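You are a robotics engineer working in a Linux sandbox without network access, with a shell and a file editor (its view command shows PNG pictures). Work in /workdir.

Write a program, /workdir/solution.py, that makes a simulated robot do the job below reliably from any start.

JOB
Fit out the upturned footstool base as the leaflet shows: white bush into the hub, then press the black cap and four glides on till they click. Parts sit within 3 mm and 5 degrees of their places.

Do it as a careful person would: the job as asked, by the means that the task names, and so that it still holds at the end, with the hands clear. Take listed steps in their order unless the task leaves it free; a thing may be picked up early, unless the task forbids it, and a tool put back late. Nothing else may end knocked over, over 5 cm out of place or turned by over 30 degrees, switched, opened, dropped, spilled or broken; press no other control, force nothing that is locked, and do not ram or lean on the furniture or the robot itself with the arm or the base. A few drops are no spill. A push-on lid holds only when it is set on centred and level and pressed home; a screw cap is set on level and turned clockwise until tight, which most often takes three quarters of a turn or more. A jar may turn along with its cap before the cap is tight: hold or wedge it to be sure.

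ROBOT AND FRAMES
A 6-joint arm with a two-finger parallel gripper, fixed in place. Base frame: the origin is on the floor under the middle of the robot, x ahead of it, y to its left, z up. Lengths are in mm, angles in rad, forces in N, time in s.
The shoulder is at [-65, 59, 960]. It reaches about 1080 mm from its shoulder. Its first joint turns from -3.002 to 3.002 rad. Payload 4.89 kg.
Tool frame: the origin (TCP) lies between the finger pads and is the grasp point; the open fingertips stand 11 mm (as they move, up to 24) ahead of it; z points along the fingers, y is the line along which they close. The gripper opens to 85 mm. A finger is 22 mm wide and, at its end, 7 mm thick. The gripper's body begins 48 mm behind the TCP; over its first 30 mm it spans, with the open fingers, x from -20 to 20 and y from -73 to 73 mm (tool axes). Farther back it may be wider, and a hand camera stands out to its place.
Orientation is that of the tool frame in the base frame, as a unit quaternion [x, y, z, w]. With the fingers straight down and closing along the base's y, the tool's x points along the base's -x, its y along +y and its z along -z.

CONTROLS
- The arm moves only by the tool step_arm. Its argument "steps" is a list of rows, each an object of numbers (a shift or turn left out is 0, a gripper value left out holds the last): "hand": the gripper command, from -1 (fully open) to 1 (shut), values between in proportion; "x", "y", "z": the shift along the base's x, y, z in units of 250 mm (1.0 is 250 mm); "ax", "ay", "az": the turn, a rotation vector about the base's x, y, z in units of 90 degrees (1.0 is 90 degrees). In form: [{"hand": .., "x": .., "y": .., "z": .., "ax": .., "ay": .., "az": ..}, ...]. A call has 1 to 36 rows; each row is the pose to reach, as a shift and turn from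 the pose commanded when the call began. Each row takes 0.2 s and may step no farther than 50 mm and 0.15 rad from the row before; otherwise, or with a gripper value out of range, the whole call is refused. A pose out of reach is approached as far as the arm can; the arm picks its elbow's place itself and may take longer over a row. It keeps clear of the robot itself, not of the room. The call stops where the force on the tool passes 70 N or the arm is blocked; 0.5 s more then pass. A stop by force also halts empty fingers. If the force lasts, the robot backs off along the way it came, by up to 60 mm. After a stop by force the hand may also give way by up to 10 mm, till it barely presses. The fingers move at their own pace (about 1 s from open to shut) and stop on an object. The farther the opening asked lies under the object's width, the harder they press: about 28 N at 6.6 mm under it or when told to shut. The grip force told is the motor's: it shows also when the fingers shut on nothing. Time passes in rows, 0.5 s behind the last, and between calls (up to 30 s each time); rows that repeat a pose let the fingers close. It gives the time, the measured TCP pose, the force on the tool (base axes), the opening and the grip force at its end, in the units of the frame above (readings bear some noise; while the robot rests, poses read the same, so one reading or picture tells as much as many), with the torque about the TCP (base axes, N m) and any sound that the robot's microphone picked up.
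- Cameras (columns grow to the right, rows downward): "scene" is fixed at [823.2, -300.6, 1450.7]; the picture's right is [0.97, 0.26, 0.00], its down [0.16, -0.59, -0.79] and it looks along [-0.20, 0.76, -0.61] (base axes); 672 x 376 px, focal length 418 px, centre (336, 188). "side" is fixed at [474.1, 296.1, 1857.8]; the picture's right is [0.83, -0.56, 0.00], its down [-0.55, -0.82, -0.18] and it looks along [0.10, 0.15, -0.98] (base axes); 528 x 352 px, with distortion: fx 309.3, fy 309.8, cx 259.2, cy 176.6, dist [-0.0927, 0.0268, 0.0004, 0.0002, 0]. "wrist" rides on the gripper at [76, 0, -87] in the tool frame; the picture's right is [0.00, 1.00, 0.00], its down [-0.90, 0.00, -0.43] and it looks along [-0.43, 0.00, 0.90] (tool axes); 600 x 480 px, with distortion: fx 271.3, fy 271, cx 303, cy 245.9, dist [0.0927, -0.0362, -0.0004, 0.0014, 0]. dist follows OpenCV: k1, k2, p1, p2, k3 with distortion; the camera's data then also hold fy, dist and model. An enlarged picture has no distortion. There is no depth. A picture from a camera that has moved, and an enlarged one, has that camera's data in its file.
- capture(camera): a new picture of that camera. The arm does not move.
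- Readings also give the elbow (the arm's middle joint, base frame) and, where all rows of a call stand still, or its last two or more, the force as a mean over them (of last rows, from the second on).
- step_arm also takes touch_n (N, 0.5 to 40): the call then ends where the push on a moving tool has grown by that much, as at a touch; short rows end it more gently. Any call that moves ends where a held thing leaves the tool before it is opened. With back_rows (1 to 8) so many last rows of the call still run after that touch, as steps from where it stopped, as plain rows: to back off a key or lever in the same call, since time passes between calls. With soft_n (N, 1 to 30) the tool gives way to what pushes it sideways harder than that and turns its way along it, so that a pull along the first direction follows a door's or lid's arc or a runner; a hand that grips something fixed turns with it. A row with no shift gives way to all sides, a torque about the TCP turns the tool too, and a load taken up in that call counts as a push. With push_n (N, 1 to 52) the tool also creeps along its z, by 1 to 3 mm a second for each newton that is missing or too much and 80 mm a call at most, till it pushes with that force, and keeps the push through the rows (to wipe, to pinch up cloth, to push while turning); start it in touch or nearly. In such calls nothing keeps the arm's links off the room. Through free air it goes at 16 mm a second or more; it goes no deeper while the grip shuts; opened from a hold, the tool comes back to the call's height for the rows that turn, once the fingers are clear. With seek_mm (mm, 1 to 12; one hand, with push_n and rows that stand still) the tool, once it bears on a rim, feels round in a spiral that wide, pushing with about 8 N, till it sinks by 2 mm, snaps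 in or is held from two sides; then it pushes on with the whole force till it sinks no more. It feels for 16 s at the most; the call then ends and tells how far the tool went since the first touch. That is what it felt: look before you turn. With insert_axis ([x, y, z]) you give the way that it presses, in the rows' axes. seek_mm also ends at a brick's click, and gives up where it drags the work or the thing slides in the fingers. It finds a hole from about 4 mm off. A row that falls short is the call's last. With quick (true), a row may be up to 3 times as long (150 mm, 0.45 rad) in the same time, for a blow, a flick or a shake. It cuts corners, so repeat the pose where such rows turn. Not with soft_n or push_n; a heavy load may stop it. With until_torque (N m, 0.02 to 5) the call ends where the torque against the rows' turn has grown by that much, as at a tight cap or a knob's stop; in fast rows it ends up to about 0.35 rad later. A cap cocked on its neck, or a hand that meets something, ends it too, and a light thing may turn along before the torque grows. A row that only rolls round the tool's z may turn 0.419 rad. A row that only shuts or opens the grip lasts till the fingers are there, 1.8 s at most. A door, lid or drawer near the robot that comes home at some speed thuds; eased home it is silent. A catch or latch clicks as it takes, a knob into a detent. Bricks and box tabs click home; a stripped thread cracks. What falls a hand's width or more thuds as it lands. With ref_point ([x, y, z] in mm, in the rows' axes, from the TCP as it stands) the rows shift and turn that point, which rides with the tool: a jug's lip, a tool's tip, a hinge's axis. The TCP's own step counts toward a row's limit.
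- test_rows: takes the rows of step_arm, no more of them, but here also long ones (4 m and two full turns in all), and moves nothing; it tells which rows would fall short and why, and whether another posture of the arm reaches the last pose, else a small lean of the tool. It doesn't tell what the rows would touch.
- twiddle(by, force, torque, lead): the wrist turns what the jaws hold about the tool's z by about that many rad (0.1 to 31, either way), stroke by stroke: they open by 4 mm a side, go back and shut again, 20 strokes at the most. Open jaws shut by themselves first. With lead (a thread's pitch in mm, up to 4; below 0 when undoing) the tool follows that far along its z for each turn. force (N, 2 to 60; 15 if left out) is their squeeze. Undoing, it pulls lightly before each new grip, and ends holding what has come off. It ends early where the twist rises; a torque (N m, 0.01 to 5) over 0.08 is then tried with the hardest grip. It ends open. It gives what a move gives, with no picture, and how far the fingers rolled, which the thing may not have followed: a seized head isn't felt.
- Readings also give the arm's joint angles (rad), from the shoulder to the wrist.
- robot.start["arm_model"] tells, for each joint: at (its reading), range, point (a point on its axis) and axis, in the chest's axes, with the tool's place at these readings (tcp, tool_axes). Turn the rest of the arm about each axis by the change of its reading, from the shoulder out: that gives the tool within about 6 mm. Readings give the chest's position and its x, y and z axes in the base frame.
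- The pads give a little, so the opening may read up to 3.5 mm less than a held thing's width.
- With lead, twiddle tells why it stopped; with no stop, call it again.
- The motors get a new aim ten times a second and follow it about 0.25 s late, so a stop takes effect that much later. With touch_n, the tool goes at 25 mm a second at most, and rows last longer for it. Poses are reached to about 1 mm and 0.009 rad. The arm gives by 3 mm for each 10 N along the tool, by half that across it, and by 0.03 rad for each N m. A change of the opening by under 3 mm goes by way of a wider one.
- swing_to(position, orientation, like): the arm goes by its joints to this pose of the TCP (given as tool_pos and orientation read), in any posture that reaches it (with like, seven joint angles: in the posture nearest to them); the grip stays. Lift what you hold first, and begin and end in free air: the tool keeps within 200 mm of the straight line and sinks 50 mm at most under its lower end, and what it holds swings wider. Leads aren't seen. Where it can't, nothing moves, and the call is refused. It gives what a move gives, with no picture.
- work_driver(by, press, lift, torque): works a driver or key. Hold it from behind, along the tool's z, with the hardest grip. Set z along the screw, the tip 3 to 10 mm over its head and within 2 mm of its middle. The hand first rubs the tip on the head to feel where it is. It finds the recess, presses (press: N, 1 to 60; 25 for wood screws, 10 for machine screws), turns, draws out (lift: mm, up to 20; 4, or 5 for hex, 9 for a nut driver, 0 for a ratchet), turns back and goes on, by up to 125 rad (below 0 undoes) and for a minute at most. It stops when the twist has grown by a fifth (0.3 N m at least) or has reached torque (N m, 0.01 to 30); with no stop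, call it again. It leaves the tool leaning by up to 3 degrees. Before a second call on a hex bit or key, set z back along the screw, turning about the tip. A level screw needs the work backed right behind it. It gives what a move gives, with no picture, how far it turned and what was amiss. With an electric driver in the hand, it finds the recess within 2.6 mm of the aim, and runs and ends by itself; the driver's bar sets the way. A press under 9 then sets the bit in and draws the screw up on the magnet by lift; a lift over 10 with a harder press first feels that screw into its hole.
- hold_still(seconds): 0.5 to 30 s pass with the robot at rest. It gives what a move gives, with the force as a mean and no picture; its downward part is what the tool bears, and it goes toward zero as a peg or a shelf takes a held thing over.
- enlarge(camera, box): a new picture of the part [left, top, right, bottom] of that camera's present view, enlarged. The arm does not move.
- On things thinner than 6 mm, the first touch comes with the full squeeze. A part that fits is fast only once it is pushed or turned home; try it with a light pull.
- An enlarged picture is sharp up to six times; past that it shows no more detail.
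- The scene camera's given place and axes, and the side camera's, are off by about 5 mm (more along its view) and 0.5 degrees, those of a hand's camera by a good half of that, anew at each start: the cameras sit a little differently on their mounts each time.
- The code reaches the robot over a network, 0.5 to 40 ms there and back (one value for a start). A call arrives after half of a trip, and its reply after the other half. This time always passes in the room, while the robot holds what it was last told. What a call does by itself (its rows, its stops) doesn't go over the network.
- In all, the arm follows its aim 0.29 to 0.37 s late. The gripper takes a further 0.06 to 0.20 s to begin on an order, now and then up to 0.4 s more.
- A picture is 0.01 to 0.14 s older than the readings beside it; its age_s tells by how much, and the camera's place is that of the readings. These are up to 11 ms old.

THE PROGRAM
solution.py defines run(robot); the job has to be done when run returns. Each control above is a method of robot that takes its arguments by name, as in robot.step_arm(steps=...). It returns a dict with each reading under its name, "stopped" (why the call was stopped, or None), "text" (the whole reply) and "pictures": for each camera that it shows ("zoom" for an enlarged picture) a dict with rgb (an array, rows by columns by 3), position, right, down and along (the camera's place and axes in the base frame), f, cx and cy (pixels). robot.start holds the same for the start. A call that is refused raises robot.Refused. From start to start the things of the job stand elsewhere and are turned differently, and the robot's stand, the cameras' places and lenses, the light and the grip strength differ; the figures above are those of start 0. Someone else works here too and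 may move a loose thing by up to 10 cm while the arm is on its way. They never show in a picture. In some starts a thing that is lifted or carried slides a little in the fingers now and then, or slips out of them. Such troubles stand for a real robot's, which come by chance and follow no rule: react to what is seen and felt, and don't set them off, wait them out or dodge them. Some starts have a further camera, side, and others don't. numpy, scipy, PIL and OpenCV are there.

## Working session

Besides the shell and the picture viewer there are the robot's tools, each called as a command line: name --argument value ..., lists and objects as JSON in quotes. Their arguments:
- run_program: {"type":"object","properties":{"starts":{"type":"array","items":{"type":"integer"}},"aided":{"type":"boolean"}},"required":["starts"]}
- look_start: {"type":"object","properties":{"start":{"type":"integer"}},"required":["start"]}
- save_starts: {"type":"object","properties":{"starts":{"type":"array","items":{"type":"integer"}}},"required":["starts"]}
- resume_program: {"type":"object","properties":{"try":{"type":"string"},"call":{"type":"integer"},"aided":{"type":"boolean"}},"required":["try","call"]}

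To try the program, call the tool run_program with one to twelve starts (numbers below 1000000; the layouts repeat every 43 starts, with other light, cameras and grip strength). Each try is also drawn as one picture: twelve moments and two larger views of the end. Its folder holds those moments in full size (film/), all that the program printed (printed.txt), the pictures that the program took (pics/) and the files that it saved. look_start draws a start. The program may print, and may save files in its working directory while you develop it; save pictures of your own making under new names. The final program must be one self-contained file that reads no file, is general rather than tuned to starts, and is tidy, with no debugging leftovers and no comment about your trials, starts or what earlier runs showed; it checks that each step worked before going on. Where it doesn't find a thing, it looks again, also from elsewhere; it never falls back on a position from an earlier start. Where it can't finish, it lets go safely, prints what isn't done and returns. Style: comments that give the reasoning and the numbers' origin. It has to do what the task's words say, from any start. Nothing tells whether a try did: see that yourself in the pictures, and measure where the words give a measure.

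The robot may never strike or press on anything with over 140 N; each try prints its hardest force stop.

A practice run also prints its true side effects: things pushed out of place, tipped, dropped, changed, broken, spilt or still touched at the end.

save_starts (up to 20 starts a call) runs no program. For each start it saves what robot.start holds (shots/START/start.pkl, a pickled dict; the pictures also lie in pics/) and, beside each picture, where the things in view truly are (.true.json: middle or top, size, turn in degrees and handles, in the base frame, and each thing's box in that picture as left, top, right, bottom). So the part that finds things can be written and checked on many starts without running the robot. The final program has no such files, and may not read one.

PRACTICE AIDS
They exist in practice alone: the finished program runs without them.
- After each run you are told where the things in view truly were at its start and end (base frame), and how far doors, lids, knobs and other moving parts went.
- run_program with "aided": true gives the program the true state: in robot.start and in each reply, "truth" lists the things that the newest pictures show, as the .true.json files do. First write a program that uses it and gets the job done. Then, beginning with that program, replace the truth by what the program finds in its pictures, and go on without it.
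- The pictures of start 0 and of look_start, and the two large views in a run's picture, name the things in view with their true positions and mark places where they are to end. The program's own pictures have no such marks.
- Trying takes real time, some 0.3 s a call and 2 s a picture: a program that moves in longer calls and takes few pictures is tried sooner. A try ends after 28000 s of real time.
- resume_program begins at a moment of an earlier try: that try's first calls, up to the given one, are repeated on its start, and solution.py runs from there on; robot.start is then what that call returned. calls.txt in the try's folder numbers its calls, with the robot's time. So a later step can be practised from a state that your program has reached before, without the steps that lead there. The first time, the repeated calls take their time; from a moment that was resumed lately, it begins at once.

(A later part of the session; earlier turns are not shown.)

```bash
cd /workdir; cat dev/p1_core.py dev/p2_view.py
```

```text
"""Fit out the upturned footstool base: bush into the hub, cap onto the post, four glides into the ring.

Every part and every seat is a solid of revolution with crisp rims, so all of them are found the same way: the
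outline of a known profile is matched to the edges in enlarged pictures of the wrist camera. The base serves as the
target that calibrates that camera. A part that does not stand upright is turned in steps, by gripping it with the
hand leaning one way and setting it down with the hand leaning the other way.

Lengths are in mm and angles in rad. Sizes of the parts and the base were measured in calibrated pictures; those of
the hand come from the robot's description.
"""
from collections import namedtuple
from functools import lru_cache

import cv2
import numpy as np
from scipy import ndimage, optimize
from scipy.spatial.transform import Rotation

UP = np.array([0.0, 0.0, 1.0])


class Trouble(Exception):
    """The job cannot go on from here."""


class Setback(Trouble):
    """A step did not work out, but may at another try."""


def unit(v):
    v = np.asarray(v, float)
    return v / np.maximum(np.linalg.norm(v, axis=-1, keepdims=True), 1e-9)


def turn(rotvec):
    return Rotation.from_rotvec(rotvec).as_matrix()


def angle_between(a, b):
    return np.arccos(np.clip(np.sum(unit(a) * unit(b), axis=-1), -1, 1))


def heading(azimuth):
    return np.array([np.cos(azimuth), np.sin(azimuth), 0.0])


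def leaning(tilt, azimuth):
    """The unit vector that leans from straight up by tilt, toward azimuth."""
    return UP * np.cos(tilt) + heading(azimuth) * np.sin(tilt)


def frame_about(axis):
    """A rotation matrix whose third column is axis."""
    side = unit(np.cross([0.0, 1.0, 0.0] if abs(axis[1]) < 0.9 else [1.0, 0.0, 0.0], axis))
    return np.column_stack([side, np.cross(axis, side), axis])


def attitude(camera_side, pointing=-UP):
    """The tool's axes when the fingers point along pointing and the camera (tool x) is toward camera_side."""
    y = unit(np.cross(pointing, camera_side))
    return np.column_stack([np.cross(y, pointing), y, pointing])


# ------------------------------------------------------------------------------------------------------------ the arm

CAMERA_AT = np.array([76.3, 0.0, -86.5])                     # the wrist camera in the tool frame
CAMERA_AXES = np.array([[0, 1, 0], [-0.9026, 0, -0.4305], [-0.4305, 0, 0.9026]])    # its right, down and along
FULL_OPENING = 85.0
PAD_HALF_WIDTH = 11.0


def fingertip(opening):
    """How far the fingertips stand ahead of the TCP: each rides on a 57 mm link, from 24 (shut) to 11 (open)."""
    return 24.0 - 57.0 + np.sqrt(57.0 ** 2 - (opening / 2 - 5.0) ** 2)


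def finger_boxes(opening):
    """The pads, their backings, the links and the palm, as (lowest corner, highest corner) in the tool frame."""
    y, z = opening / 2, fingertip(opening)
    one_side = [((-11, y, z - 38), (11, y + 7, z)), ((-9, y + 7, z - 38), (9, y + 15, z - 5)),
                ((-15, y, z - 55), (15, y + 24, z - 34)), ((-20, 0, -78), (20, max(y + 31, 63), z - 62))]
    boxes = np.array(one_side, float)
    return np.concatenate([boxes, np.sort(boxes * [1, -1, 1], axis=1)])


class Arm:
    """Moves the tool along checked straight lines and keeps track of the pose that is commanded."""

    ROW_SHIFT, ROW_TURN = 40.0, 0.13      # a little under what a row may step (50 mm, 0.15 rad)

    def __init__(self, robot):
        self.robot = robot
        self.opening = FULL_OPENING       # the opening that is asked for
        self.settled, self.clicks = True, 0
        self._read(robot.start)
        self.aim_p, self.aim_R = self.p, self.R
        model = robot.start["arm_model"]
        at, axes = np.array(model["point"]), np.array(model["axis"])
        self.root = at[0] + robot.start["chest position"]
        self.offset = (at[5] - at[0]) @ axes[1]                    # of the wrist, sideways from the arm's plane
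        self.wrist_link = abs((at[6] - at[5]) @ axes[5])
        self.hand_length = (model["tcp"] - at[5]) @ axes[6]
        self.upper_arm, self.forearm = (np.linalg.norm(np.cross(at[b] - at[a], axes[1])) for a, b in ((1, 3), (3, 4)))
        self.roll_limit = model["range"][6][1] - 0.12

    def _read(self, reply):
        self.reply = reply
        self.p = np.array(reply["tool_pos"], float)
        self.R = Rotation.from_quat(reply["orientation"]).as_matrix()
        self.width = reply["grip_width"]
        self.force = np.array(reply.get("mean force", reply["force"]), float)
        self.clicks += "snap" in reply["text"] or "click" in reply["text"]

    def _wrist(self, p, pointing):
        """The wrist's centre, the shoulder's axis and the direction of the link that ends at the wrist's centre."""
        centre = p - self.hand_length * pointing
        out = centre - self.root
        swing = np.arctan2(out[1], out[0]) - np.arcsin(min(1.0, self.offset / np.hypot(out[0], out[1])))
        across = heading(swing + np.pi / 2)
        return centre, across, unit(np.cross(pointing, across))

    def roll(self, p, R):
        """The last joint's angle in this pose; it is 0 with the camera toward the robot."""
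        link = self._wrist(p, R[:, 2])[2]
        return np.arctan2(link @ R[:, 1], -link @ R[:, 0])

    def rolled(self, p, pointing, roll):
        return attitude(turn(pointing * roll) @ -self._wrist(p, pointing)[2], pointing)

    def slack(self, p, R):
        """How much farther the arm could stretch in this pose."""
        centre, across, link = self._wrist(p, R[:, 2])
        return self.upper_arm + self.forearm - np.linalg.norm(
            centre - self.wrist_link * link - self.offset * across - self.root)

    def reaches(self, p, R):
        """Whether the pose can be taken with the elbow still bent and the last joint off its stops."""
        return 10 < self.slack(p, R) < 520 and abs(self.roll(p, R)) < self.roll_limit

    def link_balls(self, p, R):
        """Balls (x, y, z, radius) around the wrist's housings and the lower half of the forearm."""
        centre, across, link = self._wrist(p, R[:, 2])
        knuckle = centre - self.wrist_link * link
        end = knuckle - self.offset * across
        span = min(np.linalg.norm(end - self.root), self.upper_arm + self.forearm - 1)
        bend = np.arccos((span ** 2 + self.forearm ** 2 - self.upper_arm ** 2) / (2 * span * self.forearm))
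        back = turn(across * bend) @ unit(self.root - end)
        spots = [centre - 20 * R[:, 2], centre + 45 * R[:, 2], (centre + knuckle) / 2, knuckle - 15 * link,
                 (knuckle + end) / 2, end - 15 * across, end + 70 * back, end + 140 * back, end + 210 * back]
        return np.column_stack([spots, [62, 50, 50, 62, 50, 62, 48, 48, 48]])

    def line(self, p, R, start=None, shift=ROW_SHIFT):
        """The poses on the straight way to (p, R). The last joint turns evenly, so it never crosses its stop."""
        p0, R0 = start or (self.aim_p, self.aim_R)
        roll0, roll1 = self.roll(p0, R0), self.roll(p, R)
        count = max(1, int(np.ceil(np.linalg.norm(p - p0) / shift)))
        while True:
            poses = [(p0, R0)]
            for t in np.arange(1, count + 1) / count:
                at = p0 + t * (p - p0)
                poses.append((at, self.rolled(at, unit(R0[:, 2] + t * (R[:, 2] - R0[:, 2])), roll0 + t * (roll1 - roll0))))
            steepest = max(Rotation.from_matrix(b[1] @ a[1].T).magnitude() for a, b in zip(poses, poses[1:]))
            if steepest <= self.ROW_TURN:
                return poses[1:]
            count = max(count + 1, int(count * steepest / self.ROW_TURN))

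    def _step(self, poses, **options):
        """One call of step_arm. Returns whether it ran to its end."""
        rows = []
        for p, R in poses:
            shift = (p - self.aim_p) / 250
            spin = Rotation.from_matrix(R @ self.aim_R.T).as_rotvec() / (np.pi / 2)
            values = [1 - 2 * self.opening / FULL_OPENING, *shift, *spin]
            rows.append(dict(zip(("hand", "x", "y", "z", "ax", "ay", "az"), map(float, values))))
        self._read(self.robot.step_arm(steps=rows, **options))
        self.settled = False
        if self.reply["stopped"] is None and not {"push_n", "soft_n"} & set(options):
            self.aim_p, self.aim_R = poses[-1]
            return True
        # A stopped or yielding call leaves the command where the tool is.
        self.aim_p = self.p
        self.aim_R = min((R for _, R in poses), key=lambda R: np.linalg.norm(R - self.R))
        if np.linalg.norm(self.aim_R - self.R) > 0.03:
            self.aim_R = self.R
        return self.reply["stopped"] is None

    def follow(self, poses, **options):
        """Runs through the poses, 20 rows a call so that no call turns by 180 degrees. False if it was stopped."""
        return all(self._step(poses[i:i + 20], **options) for i in range(0, len(poses), 20))

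    def move(self, p, R=None, shift=ROW_SHIFT, **options):
        return self.follow(self.line(np.asarray(p, float), self.aim_R if R is None else R, shift=shift), **options)

    def trim(self, p, R=None):
        """Moves to p in free air and corrects by the reading, since one move only lands within about 1 mm."""
        if not self.move(p, R):
            return False
        for _ in range(3):
            error = self.p - p
            if np.linalg.norm(error) < 0.7:
                break
            self.aim_p = self.aim_p + 0.7 * error
            self.move(p)
        return True

    def rest(self, rows=2, **options):
        return self._step([(self.aim_p, self.aim_R)] * rows, **options)

    def settle(self):
        """Lets the last of a move die away, since a picture is a little older than the readings beside it."""
        if not self.settled:
            self._read(self.robot.hold_still(seconds=0.5))
            self.settled = True

    def grip(self, opening):
        self.opening = float(np.clip(opening, 0, FULL_OPENING))
        return self.rest()


# ----------------------------------------------------------------------------------------------------------- pictures

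class View:
    """A picture with its camera's pose. A view of the wrist camera also knows where the fingers are."""

    def __init__(self, picture, tcp=None, opening=None, mount=None):
        self.rgb = picture["rgb"]
        self.size = np.array(self.rgb.shape[1::-1])
        self.smooth = cv2.GaussianBlur(self.rgb.astype(np.float32), (0, 0), 0.9)
        self.grain = np.median(np.linalg.norm(self.smooth[::3, 2:] - self.smooth[::3, :-2], axis=-1))   # over 2 px
        self.focal = np.array([picture["f"], picture.get("fy", picture["f"])], float)
        self.centre = np.array([picture["cx"], picture["cy"]], float) - 0.5     # pixel 0 spans 0 to 1
        self.dist = picture.get("dist")
        self.told_position = np.array(picture["position"], float)
        self.told_axes = unit([picture["right"], picture["down"], picture["along"]])
        self.tcp, self.opening = tcp, opening
        self.depths = None
        self.tool = self.told_axes.T @ CAMERA_AXES      # steadier than the orientation reading
        self.remount(np.zeros(6) if mount is None else mount)

    def remount(self, mount):
        """Applies the mounting error: a shift and a rotation vector, in the camera's axes."""
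        self.position = self.told_position + mount[:3] @ self.told_axes
        self.axes = turn(mount[3:]).T @ self.told_axes

    def project(self, points):
        local = (points - self.position) @ self.axes.T
        xy = local[..., :2] / np.maximum(local[..., 2:], 1.0)
        if self.dist is not None:
            r2 = np.minimum(np.sum(xy ** 2, axis=-1, keepdims=True), 2.5)
            xy = xy * (1 + self.dist[0] * r2 + self.dist[1] * r2 ** 2)
        return xy * self.focal + self.centre

    def pixels_per_mm(self, point):
        return self.focal[0] / ((point - self.position) @ self.axes[2])

    def screen(self, balls):
        """Takes note of balls (x, y, z, radius) that hide what lies behind them."""
        self.depths = np.full(self.rgb.shape[:2], np.inf, np.float32)
        depths = (balls[:, :3] - self.position) @ self.axes[2]
        for k in np.argsort(-depths)[:np.sum(depths > 30)]:
            middle = np.round(self.project(balls[k, :3])).astype(int)
            cv2.circle(self.depths, middle.tolist(), int((balls[k, 3] + 1) * self.focal[0] / depths[k]), float(depths[k]), -1)

    def shows(self, points):
        """Which points lie in the picture and not behind the hand or a screen."""
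        uv = self.project(points)
        seen = np.all((uv > 2) & (uv < self.size - 3), axis=-1)
        if self.depths is not None:
            column, row = np.moveaxis(np.clip(uv, 0, self.size - 1).astype(int), -1, 0)
            seen &= (points - self.position) @ self.axes[2] < self.depths[row, column]
        if self.tcp is not None:
            eye = ((self.position - self.tcp) @ self.tool).astype(np.float32)
            ray = ((points - self.position) @ self.tool).astype(np.float32)
            ray[np.abs(ray) < 1e-6] = 1e-6
            for low, high in finger_boxes(self.opening).astype(np.float32):
                a, b = (low - 0.5 - eye) / ray, (high + 0.5 - eye) / ray
                enter, leave = np.minimum(a, b).max(axis=-1), np.maximum(a, b).min(axis=-1)
                seen &= ~((enter < leave) & (enter < 1) & (leave > 0))
        return seen

    def colours(self, points):
        uv = self.project(points).astype(np.float32).reshape(-1, points.shape[-2], 2)
        out = cv2.remap(self.smooth, uv[..., 0], uv[..., 1], cv2.INTER_LINEAR, borderMode=cv2.BORDER_REPLICATE)
        return out.reshape(points.shape)


def plane_grid(centre, half, step, normal=UP):
    """Points on a plane through centre. On a level one, rows run along y and columns along x."""
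    ticks = np.arange(-half, half, step)
    return np.stack(np.meshgrid(ticks, ticks), axis=-1) @ frame_about(normal)[:, :2].T + np.asarray(centre, float)


class Eye:
    """The wrist camera, with its mounting error once that is known."""

    def __init__(self, arm):
        self.arm = arm
        self.mount = np.zeros(6)
        self.lens = arm.robot.start["pictures"]["wrist"]

    def whole(self):
        self.arm.settle()
        return self._view(self.arm.robot.capture(camera="wrist"), "wrist")

    def close(self, point, span):
        """An enlarged picture of span mm around point."""
        self.arm.settle()
        local = CAMERA_AXES @ ((point - self.arm.p) @ self.arm.R - CAMERA_AT)
        size = np.array(self.lens["rgb"].shape[1::-1])
        middle = local[:2] / local[2] * self.lens["f"] + [self.lens["cx"], self.lens["cy"]]
        half = size / 2 * np.clip(self.lens["f"] * span / local[2] / size[1], 1 / 6, 1)    # sharp up to six times
        middle = np.clip(middle, half, size - half)
        box = [int(round(v)) for v in (*(middle - half), *(middle + half))]
        return self._view(self.arm.robot.enlarge(camera="wrist", box=box), "zoom")

    def _view(self, reply, key):
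        return View(reply["pictures"][key], self.arm.p, self.arm.width, self.mount)
```

```bash
cd /workdir; cat dev/p3_shape.py dev/p4_things.py dev/p5_site.py
```

```text
# ------------------------------------------------------------------------------------------------ shapes and their fit

# How a corner shows: only where it bounds the silhouette, as a change of shade that wanders with the light (good for
# finding a part but not for measuring it), or as a true edge from any side.
ROUND, SHADED, CRISP = 0, 1, 2


class Shape:
    """A solid of revolution. Its profile runs anticlockwise through corners: (radius, height, how it shows)."""

    def __init__(self, profile, spacing=1.5):
        corners = np.array(profile, float)
        r, h = corners[:, 0], corners[:, 1]
        self.corners = corners  #D
        self.radius, self.low, self.high = r.max(), h.min(), h.max()
        sides = np.roll(corners[:, :2], -1, axis=0) - corners[:, :2]
        normals = unit(sides[:, ::-1] * [1, -1])
        rims, walls, skin = [], [], []
        for k in range(len(corners)):
            for phi in np.linspace(0, 2 * np.pi, int(2 * np.pi * r[k] / spacing), endpoint=False):
                rims.append((r[k], h[k], phi, corners[k, 2], *normals[k - 1], *normals[k]))
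            count = int(np.linalg.norm(sides[k]) / spacing)
            for t in (np.arange(count) + 0.5) / max(count, 1):
                at = corners[k, :2] + t * sides[k]
                if at[0] > 0:
                    skin += [(*at, phi, *normals[k]) for phi in np.arange(12) * np.pi / 6]
                    if normals[k, 0] > 0.3:
                        walls.append((*at, *normals[k], *unit(sides[k])))
        self.rims, self.walls, self.skin = np.array(rims).T, np.array(walls).reshape(-1, 6).T, np.array(skin).T
        # The section as a bitmap of 0.1 mm cells, shrunk a little so that a ray may graze the surface.
        section = np.zeros((int((self.high - self.low) * 10) + 9, int(self.radius * 10) + 9), np.uint8)
        cv2.fillPoly(section, [np.round(np.column_stack([r, h - self.low + 0.4]) * 10).astype(np.int32)], 1)
        self.section = cv2.erode(section, np.ones((3, 3), np.uint8)).astype(bool)

    def _unhidden(self, points, eye):
        steps = np.array([0.7, 1.5, 3, 5, 7, 9.5, 12, 15, 18, 22, 26, 31])[:, None, None]
        x, y, z = np.moveaxis(points + steps * unit(eye - points), -1, 0)
        row = np.clip((z - self.low + 0.4) * 10 + 0.5, 0, self.section.shape[0] - 1).astype(int)
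        column = np.minimum(np.hypot(x, y) * 10 + 0.5, self.section.shape[1] - 1).astype(int)
        return ~self.section[row, column].any(axis=0)

    def outline(self, centre, axis, camera, least=CRISP):
        """Points on the edges seen from camera, and for each the direction across the edge and the line of sight."""
        frame = frame_about(axis)
        eye = (camera - centre) @ frame
        r, h, phi, shows, r0, h0, r1, h1 = self.rims
        cos, sin = np.cos(phi), np.sin(phi)
        out, up = eye[0] * cos + eye[1] * sin - r, eye[2] - h
        faces = (r0 * out + h0 * up > 0).astype(int) + (r1 * out + h1 * up > 0)      # how many face the camera
        keep = (faces == 1) | ((faces == 2) & (shows >= least))
        points = [np.column_stack([r * cos, r * sin, h])[keep]]
        tangents = [np.column_stack([-sin, cos, 0 * h])[keep]]
        # A wall shows two straight lines, where the line of sight grazes it.
        r, h, nr, nh, tr, th = self.walls
        reach = (r - nh * (eye[2] - h) / nr) / max(np.hypot(eye[0], eye[1]), 1e-6)
        keep = np.abs(reach) < 1
        for sign in (-1, 1):
            phi = np.arctan2(eye[1], eye[0]) + sign * np.arccos(np.clip(reach, -1, 1))
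            cos, sin = np.cos(phi), np.sin(phi)
            points.append(np.column_stack([r * cos, r * sin, h])[keep])
            tangents.append(np.column_stack([tr * cos, tr * sin, th])[keep])
        points, tangents = np.concatenate(points), np.concatenate(tangents)
        keep = self._unhidden(points, eye)
        points, tangents = points[keep], tangents[keep]
        return centre + points @ frame.T, unit(np.cross(points - eye, tangents)) @ frame.T

    def surface(self, centre, axis, camera):
        """Points on the faces seen from camera."""
        frame = frame_about(axis)
        eye = (camera - centre) @ frame
        r, h, phi, nr, nh = self.skin
        points = np.column_stack([r * np.cos(phi), r * np.sin(phi), h])
        normals = np.column_stack([nr * np.cos(phi), nr * np.sin(phi), nh])
        keep = (np.sum(normals * unit(eye - points), axis=1) > 0.3) & self._unhidden(points, eye)
        return centre + points[keep] @ frame.T

    def rim_points(self, centre, axis):
        """A sparse set of points on all the rims."""
        r, h, phi = self.rims[:3, ::5]
        return centre + np.column_stack([r * np.cos(phi), r * np.sin(phi), h]) @ frame_about(axis).T

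    def drop(self, axis):
        """How far the shape reaches below its centre."""
        return np.max(self.rims[0] * np.hypot(axis[0], axis[1]) - self.rims[1] * axis[2])


def edge_field(view, grid, step):
    """The picture's edges on a grid, as complex numbers: twice the gradient's angle, with a length up to 1.

    Doubling the angle makes light-to-dark and dark-to-light alike, and lets unrelated edges cancel in a sum.
    """
    colours = cv2.GaussianBlur(view.colours(grid), (0, 0), 0.7)
    dy, dx = np.gradient(colours, axis=(0, 1))
    field = np.mean((dx + 1j * dy) ** 2, axis=-1)
    seen = np.kron(view.shows(grid[::2, ::2]), np.ones((2, 2), bool))[:len(grid), :len(grid)]
    noise = np.median(np.abs(field[seen])) if seen.any() else 1.0
    return (seen * field / (np.abs(field) + 8 * noise + step ** 2)).astype(np.complex64)


def best_shift(field, grid, step, camera, points, normals, reach):
    """Slides an outline over an edge field by up to reach. Returns the summed agreement and the best shift."""
    corner = grid[0, 0]
    sides = unit([grid[0, 1] - corner, grid[1, 0] - corner])
    normal = np.cross(*sides)
    on_plane = camera + (points - camera) * ((corner - camera) @ normal / ((points - camera) @ normal))[:, None]
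    cells = int(reach / step)
    column, row = np.clip(np.round((on_plane - corner) @ sides.T / step).astype(int), cells, len(grid) - cells - 1).T
    windows = np.lib.stride_tricks.sliding_window_view(field, (2 * cells + 1,) * 2)[row - cells, column - cells]
    phase = np.exp(-2j * np.arctan2(normals @ sides[1], normals @ sides[0])).astype(np.complex64)
    agreement = np.einsum("k,kij->ij", phase, windows).real
    i, j = np.unravel_index(np.argmax(agreement), agreement.shape)
    return agreement[i, j], np.array([j - cells, i - cells]) * step @ sides


def measure_edges(view, points, normals, reach):
    """For the points of an outline that the view shows: how far off, along its normal, the picture's edge lies.

    Returns those points, their normals, the offsets and whether an edge was found within reach at all.
    """
    seen = view.shows(points)
    points, normals = points[seen], normals[seen]
    if len(points) == 0:
        return points, normals, np.zeros(0), np.zeros(0, bool)
    step = 0.5 / view.pixels_per_mm(points[0])
    count = int(reach / step) + 4
    ticks = np.arange(-count, count + 1) * step
    probes = points[:, None] + ticks[:, None] * normals[:, None]
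    colours = view.colours(probes)
    slope = np.linalg.norm(colours[:, 4:] - colours[:, :-4], axis=-1)
    # An edge that crosses the outline also changes the colour along it, and does not count.
    along = 2 * step * unit(np.cross(normals, points - view.position))[:, None]
    drift = np.linalg.norm(view.colours(probes[:, 3:-3] + along) - view.colours(probes[:, 3:-3] - along), axis=-1)
    before, here, after = slope[:, :-2], slope[:, 1:-1], slope[:, 2:]
    ticks = ticks[3:-3]
    peak = (here >= before) & (here > after) & (here > 1.0 + 2.5 * view.grain) & (drift < 0.45 * here)
    best = np.argmax(peak * np.sqrt(here) * np.exp(-0.8 * (ticks / reach) ** 2), axis=1)
    pick = np.arange(len(points)), best
    between = 0.5 * (before[pick] - after[pick]) / np.minimum(before[pick] - 2 * here[pick] + after[pick], -1e-6)
    return points, normals, ticks[best] + np.clip(between, -1, 1) * step, peak[pick]


def robust_step(jacobian, offsets, reach, spread):
    """A least-squares step that discounts far edges. spread is how far each unknown may be expected to move."""
    step = np.zeros(len(spread))
    for _ in range(4):
        weights = 1 / (1 + ((offsets - jacobian @ step) / (0.3 * reach)) ** 2)
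        weighted = jacobian.T * weights
        step = np.linalg.solve(weighted @ jacobian + np.diag((reach / np.array(spread)) ** 2), weighted @ offsets)
    return step


def edge_hits(view, shape, centre, axis):
    """How many points of the outline lie on an edge of the picture, and how many should."""
    points, normals = shape.outline(centre, axis, view.position, SHADED)
    found = measure_edges(view, points, normals, 0.35 + 0.5 / view.pixels_per_mm(centre))[3]
    return found.sum(), max(len(found), 0.4 * len(points), 1)


class Fit(namedtuple("Fit", "centre axis hits count")):
    """A fitted pose, with how much of its outline was found."""

    @property
    def share(self):
        return self.hits / self.count

    @property
    def merit(self):
        """A pose that explains many edges beats one that explains a few of them as well."""
        return self.hits - 0.5 * self.count


def fit_shape(views, shape, centre, axis, spread=(3, 3, 3, 0.2, 0.2, 0.2), frame=np.eye(3), reach=2.5):
    """Pulls a shape's pose onto the edges in the views. spread holds shifts and turns in the axes of frame."""
    finest = 0.3 + 0.8 / views[0].pixels_per_mm(centre)
    for reach in np.geomspace(reach, finest, 8):
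        rows, offsets = [], []
        for view in views:
            points, normals, offset, found = measure_edges(view, *shape.outline(centre, axis, view.position), reach)
            rows.append(np.hstack([normals @ frame, np.cross(points - centre, normals) @ frame])[found])
            offsets.append(offset[found])
        step = robust_step(np.concatenate(rows), np.concatenate(offsets), reach, spread)
        centre, axis = centre + frame @ step[:3], turn(frame @ step[3:]) @ axis
    return Fit(centre, axis, *np.sum([edge_hits(view, shape, centre, axis) for view in views], axis=0))


FIXED = 1e-4      # the spread of an unknown that is not to move


def sight(view, shape, near, reach):
    """Finds an upright shape of known height within reach of a point."""
    grid = plane_grid(near, shape.radius + reach + 16, 0.5)
    outline = shape.outline(near, UP, view.position)
    _, shift = best_shift(edge_field(view, grid, 0.5), grid, 0.5, view.position, *outline, reach)
    # The fit may move along the line of sight, so that a small error of scale does not spoil it.
    frame = frame_about(unit(near + shift - view.position))
    fit = fit_shape([view], shape, near + shift, UP, (3, 3, 20, FIXED, FIXED, FIXED), frame, reach=1.2)
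    ray = fit.centre - view.position
    return fit._replace(centre=view.position + ray * (near[2] - view.position[2]) / ray[2])


# ----------------------------------------------------------------------------------------------------- the job's things

# A kind of part. Its axis points up when it is fitted, and heights count from its centre.
#   count: how many the job has            band: the heights between which the fingers hold it
#   home: its centre's height over its seat when it is fitted      entry: the same when it first meets the seat
#   rests: the tilts in degrees at which it lies still (upside down aside), each with the greatest tilt from which
#          it falls back there when let go, some way short of where its centre of mass would pass over the edge
Kind = namedtuple("Kind", "name shape count band home entry rests")

BUSH = Kind("white bush",
            Shape([(10.35, -11.2, CRISP), (11.1, -12, CRISP), (13.3, -12, CRISP), (14.05, -11.2, CRISP),
                   (14.05, 3.1, CRISP), (19.3, 3.1, CRISP), (20, 4.1, CRISP), (20, 11.1, CRISP), (19.25, 12, CRISP),
                   (11.1, 12, CRISP), (10.35, 11.1, CRISP)]),
            count=1, band=(4.0, 11.0), home=-3.1, entry=28.0, rests=((0, 20), (69, 100)))
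CAP = Kind("black cap",
           Shape([(0, 1, ROUND), (10.2, 1, ROUND), (10.2, -6.2, ROUND), (11, -7, CRISP), (15.4, -7, ROUND),
                  (15.95, -6.4, ROUND), (15.95, 5, ROUND), (15.4, 6.3, SHADED), (14, 7, ROUND), (0, 7, ROUND)]),
           count=1, band=(-6.4, 5.0), home=15.7, entry=23.0, rests=((0, 35), (90, 100)))
GLIDE = Kind("glide",
             Shape([(0, -11, ROUND), (4.7, -11, SHADED), (6, -9.3, ROUND), (6, 0.2, ROUND), (12.45, 0.2, CRISP),
                    (12.4, 8.8, ROUND), (12.15, 9.95, SHADED), (11.4, 10.7, ROUND), (10.3, 11, ROUND), (0, 11, ROUND)]),
             count=4, band=(0.2, 9.2), home=-0.2, entry=11.0, rests=((0, 0), (57, 62), (95, 107)))
KINDS = (BUSH, CAP, GLIDE)

Part = namedtuple("Part", "kind centre axis")

# The seats, with heights from their top faces. The hub has its steel post in the middle.
SOCKET = Shape([(0, -13.2, ROUND), (12.5, -13.2, ROUND), (12.5, -0.9, CRISP), (11.7, 0, CRISP), (7.25, 0, CRISP),
                (6.5, -0.9, CRISP), (6.5, -12, ROUND), (0, -12, ROUND)], spacing=1.0)
POST = [(10, 14.4, ROUND), (8, 16.1, CRISP), (0, 16.1, ROUND)]
HUB_WALL = [(0, -18.5, ROUND), (26, -18.5, ROUND), (26, -1, CRISP), (25, 0, CRISP)]
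HUB = Shape(HUB_WALL + [(15.35, 0, CRISP), (14.5, -0.9, ROUND), (14.5, -16, ROUND), (10, -16, ROUND)] + POST)
BUSHED_HUB = Shape(HUB_WALL + [(19.3, 0, ROUND), (20, 1, CRISP), (20, 8, CRISP), (19.25, 8.9, CRISP), (11.1, 8.9, CRISP),
                               (10, 7.6, ROUND)] + POST)

# The base and the board under it; heights from the board's top.
RING_RADIUS, TUBE_RADIUS, RING_HEIGHT = 137.1, 9.0, 83.6
SOCKET_HEIGHT, HUB_HEIGHT = 96.5, 74.3
SPOKE_RADIUS, SPOKE_CURVE = 8.0, np.polynomial.Polynomial.fit([25, 75, 125], [26, 35, 67], 2)      # height by radius
PLATE_HALF, PLATE_THICKNESS = 85.0, 5.0
BOARD_HALF, BOARD_THICKNESS = np.array([310.0, 170.0]), 11.0
STRIP_AT, STRIP_HALF = np.array([230.0, -50.0]), np.array([15.0, 43.0, 16.0])       # the two wooden strips
LEAFLET_WIDTH, BENCH_HALF = 420.0, 590.0


def chroma(rgb):
    """Log colour ratios: (green against red and blue, red against blue)."""
    r, g, b = np.moveaxis(np.log(np.asarray(rgb) + 10.0), -1, 0)
    return np.stack([g - (r + b) / 2, r - b], axis=-1)


# ------------------------------------------------------------------------------------------------------- the workplace

USUAL_BENCH_HEIGHT = 750.0      # a first guess only; the calibration measures the height


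def largest_patch(mask):
    labels, count = ndimage.label(mask)
    return labels == 1 + np.argmax(np.bincount(labels.ravel(), minlength=2)[1:]) if count else mask


def green_points(view, centre, half, step):
    """The points of a level plane that show the board's green mat."""
    grid = plane_grid(centre, half, step)
    green = chroma(view.colours(grid))[..., 0] - np.median(chroma(view.smooth[::4, ::4])[..., 0])
    mask = ndimage.binary_opening((green > 0.09) & view.shows(grid), iterations=2)
    # The ring and the spokes cut the mat into pieces, which lie close together.
    return grid[mask & largest_patch(ndimage.binary_dilation(mask, iterations=int(25 / step)))]


def tube_outline(points, tangents, radius, camera):
    across = unit(np.cross(points - camera, tangents))
    return np.concatenate([points + radius * across, points - radius * across]), np.concatenate([across, across])


def box_distance(offsets, half):
    """Signed distance to a box. Given (radius, height) as offsets, it is that to a cylinder."""
    beyond = [np.abs(offset) - size for offset, size in zip(offsets, half)]
    return np.sqrt(sum(np.maximum(b, 0) ** 2 for b in beyond)) + np.minimum(np.maximum.reduce(beyond), 0)


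def part_distance(points, part):
    """Signed distance to the cylinder around a part."""
    offset = points - part.centre
    height = offset @ part.axis
    radius = np.sqrt(np.maximum(np.sum(offset ** 2, axis=-1) - height ** 2, 0))
    return box_distance([radius, height], [part.kind.shape.radius, part.kind.shape.high])


class Base(namedtuple("Base", "centre yaw")):
    """The footstool base: the middle of its plate's underside, and the azimuth of its first socket.

    Its seats are numbered: 0 to 3 are the sockets and 4 is the hub.
    """

    def seat(self, k):
        if k == 4:
            return self.centre + UP * HUB_HEIGHT
        return self.centre + UP * SOCKET_HEIGHT + RING_RADIUS * heading(self.yaw + k * np.pi / 2)

    def balls(self):
        """The ring, the spokes, the sockets and the hub as balls (x, y, z, radius)."""
        balls = [(*RING_RADIUS * heading(a) + RING_HEIGHT * UP, TUBE_RADIUS) for a in np.arange(240) * np.pi / 120]
        balls += [(0, 0, z, HUB.radius) for z in np.arange(30, HUB_HEIGHT - 5, 6)]
        for outward in map(heading, self.yaw + np.arange(4) * np.pi / 2):
            balls += [(*r * outward + SPOKE_CURVE(r) * UP, SPOKE_RADIUS) for r in np.arange(28, 130, 3)]
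            balls += [(*RING_RADIUS * outward + z * UP, SOCKET.radius) for z in np.arange(75, SOCKET_HEIGHT, 5)]
        return np.array(balls) + [*self.centre, 0]

    def distance(self, points):
        """Signed distance to the base, with the parts' room on it left free."""
        x, y, z = np.moveaxis((points - self.centre) @ turn(UP * self.yaw), -1, 0)
        along, across = np.maximum(np.abs(x), np.abs(y)), np.minimum(np.abs(x), np.abs(y))     # the nearest spoke
        radius, on_spoke = np.hypot(x, y), np.clip(along, 25, 125)
        spoke = np.sqrt((along - on_spoke) ** 2 + across ** 2 + (0.8 * (z - SPOKE_CURVE(on_spoke))) ** 2)
        return np.minimum.reduce([
            box_distance([(along + across) / np.sqrt(2), z], [PLATE_HALF, PLATE_THICKNESS]),
            box_distance([radius, z], [HUB.radius, HUB_HEIGHT]), box_distance([radius, z], [10, HUB_HEIGHT + HUB.high]),
            box_distance([np.hypot(along - RING_RADIUS, across), z - SOCKET_HEIGHT + 16], [SOCKET.radius, 16]),
            np.hypot(radius - RING_RADIUS, z - RING_HEIGHT) - TUBE_RADIUS, spoke - SPOKE_RADIUS])


def find_base(view, near, reach):
    """The base, roughly: its place by the ring's outline and its turn by the spokes'. None if it is not in view."""
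    step = 1.5
    grid = plane_grid(near + UP * RING_HEIGHT, RING_RADIUS + reach + 20, step)
    field = edge_field(view, grid, step)
    outward = np.array([heading(a) for a in np.arange(120) * np.pi / 60])
    ring = tube_outline(near + UP * RING_HEIGHT + RING_RADIUS * outward, np.cross(UP, outward), TUBE_RADIUS, view.position)
    agreement, shift = best_shift(field, grid, step, view.position, *ring, reach)
    if agreement < 0.25 * len(ring[0]):
        return None
    radii = np.arange(35.0, 120.0, 4.0)[:, None]

    def spoke_agreement(azimuth):
        spoke = tube_outline(near + shift + radii * heading(azimuth) + SPOKE_CURVE(radii) * UP,
                             heading(azimuth) + SPOKE_CURVE.deriv()(radii) * UP, SPOKE_RADIUS, view.position)
        return best_shift(field, grid, step, view.position, *spoke, 0)[0]

    by_degree = np.array([spoke_agreement(a) for a in np.radians(np.arange(360))]).reshape(4, 90).sum(axis=0)
    return Base(near + shift, np.radians(np.argmax(by_degree)))


class Site:
    """What is known of the workplace, and how far any point is from it."""

    def __init__(self, view, near, robot_root):
        """Reads the board's place, the bench's colour and the leaflet's place off a view from high above."""
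        mat = green_points(view, near, 480, 2.0)
        if len(mat) < 5000:
            raise Setback("the green board is not in view")
        (x, y), sides, angle = cv2.minAreaRect(mat[:, :2].astype(np.float32))
        if np.abs(np.sort(sides)[::-1] - 2 * BOARD_HALF).max() > 40:
            raise Setback("the green board is not wholly in view")
        back = heading(np.radians(angle) + (np.pi / 2 if sides[0] > sides[1] else 0))
        self.origin = np.array([x, y, near[2]])
        back *= np.sign(back @ (self.origin - robot_root))
        self.axes = np.array([np.cross(back, UP), back, UP])      # to the right, to the back, up
        self.bench = near[2] - BOARD_THICKNESS
        beside = np.array([self.at(u, v) for u in (-420, -380, -340, 340, 380, 420) for v in range(-150, 150, 10)])
        colours = view.colours(beside[view.shows(beside)])
        self.grey, self.brightness = np.median(chroma(colours), axis=0), np.median(colours)
        self.leaflet = self._find_leaflet(view)
        self.base = None
        self.loose = []           # the parts that lie about
        self.filled = []          # (kind, seat) for each part that is on the base

    @property
    def fitted(self):
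        return [Part(kind, self.base.seat(k) + UP * kind.home, UP) for kind, k in self.filled]

    def at(self, u, v, height=0.0):
        return self.origin + np.array([u, v, height]) @ self.axes

    def local(self, points):
        return np.moveaxis((points - self.origin) @ self.axes.T, -1, 0)

    def _find_leaflet(self, view):
        """The leaflet's foot line v = a + b u, and the span of u that it may cover: (a, b, left, right)."""
        u, v = np.meshgrid(np.arange(-500.0, 500.0, 4.0), np.arange(BOARD_HALF[1] + 4, 330.0, 2.0))
        grid = self.origin + np.stack([u, v, 0 * u - BOARD_THICKNESS], axis=-1) @ self.axes
        seen = view.shows(grid)
        paper = largest_patch(ndimage.binary_closing(seen & (view.colours(grid)[..., 0] > 1.12 * self.brightness)))
        first = paper.argmax(axis=0)
        columns = np.flatnonzero(paper.any(axis=0) & seen[np.maximum(first - 3, 0), np.arange(len(first))])
        if len(columns) < 30:
            return BOARD_HALF[1] + 10, 0.0, -400.0, 400.0          # keep off all the ground behind the board
        u, v = u[0, columns], v[first[columns], 0]
        slopes = np.linspace(-0.35, 0.35, 71)
        feet = np.array([np.percentile(v - slope * u, 5) for slope in slopes])
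        on_line = np.abs(v - slopes[:, None] * u - feet[:, None]) < 4
        best = np.argmax(on_line.sum(axis=1))
        ends = u[on_line[best]]
        # Where an end is hidden, the sheet may reach as far as its full width allows.
        return feet[best], slopes[best], min(ends[0], ends[-1] - LEAFLET_WIDTH), max(ends[-1], ends[0] + LEAFLET_WIDTH)

    def leaflet_distance(self, points):
        """Signed distance to the wedge behind the leaflet's face. It is 300 mm tall and leans back by 24 degrees."""
        u, v, z = self.local(points)
        foot, slope, left, right = self.leaflet
        before = (foot + slope * u - v) / np.hypot(1, slope) * np.cos(0.42) + (z + BOARD_THICKNESS) * np.sin(0.42)
        return np.maximum.reduce([before, left - 25 - u, u - right - 25, z - 275]) - 5

    def ground_distance(self, points):
        """Signed distance to what a part can rest on: the bench, the board, its strips and the base."""
        u, v, z = self.local(points)
        return np.minimum.reduce([
            z + BOARD_THICKNESS, box_distance([u, v, z + BOARD_THICKNESS], [*BOARD_HALF, BOARD_THICKNESS]),
            box_distance([np.abs(u) - STRIP_AT[0], v - STRIP_AT[1], z], STRIP_HALF), self.base.distance(points)])

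    def distance(self, points, without=None):
        """Signed distance to everything but the part given as without. A wall and a shelf flank the bench."""
        distances = [self.ground_distance(points), self.leaflet_distance(points), BENCH_HALF - np.abs(self.local(points)[0])]
        distances += [part_distance(points, part) for part in self.loose + self.fitted if part is not without]
        return np.minimum.reduce(distances)

    def gap(self, part):
        """How far a part in this pose would float over the ground, or sink into it if negative."""
        return self.ground_distance(part.kind.shape.rim_points(part.centre, part.axis)).min()
```

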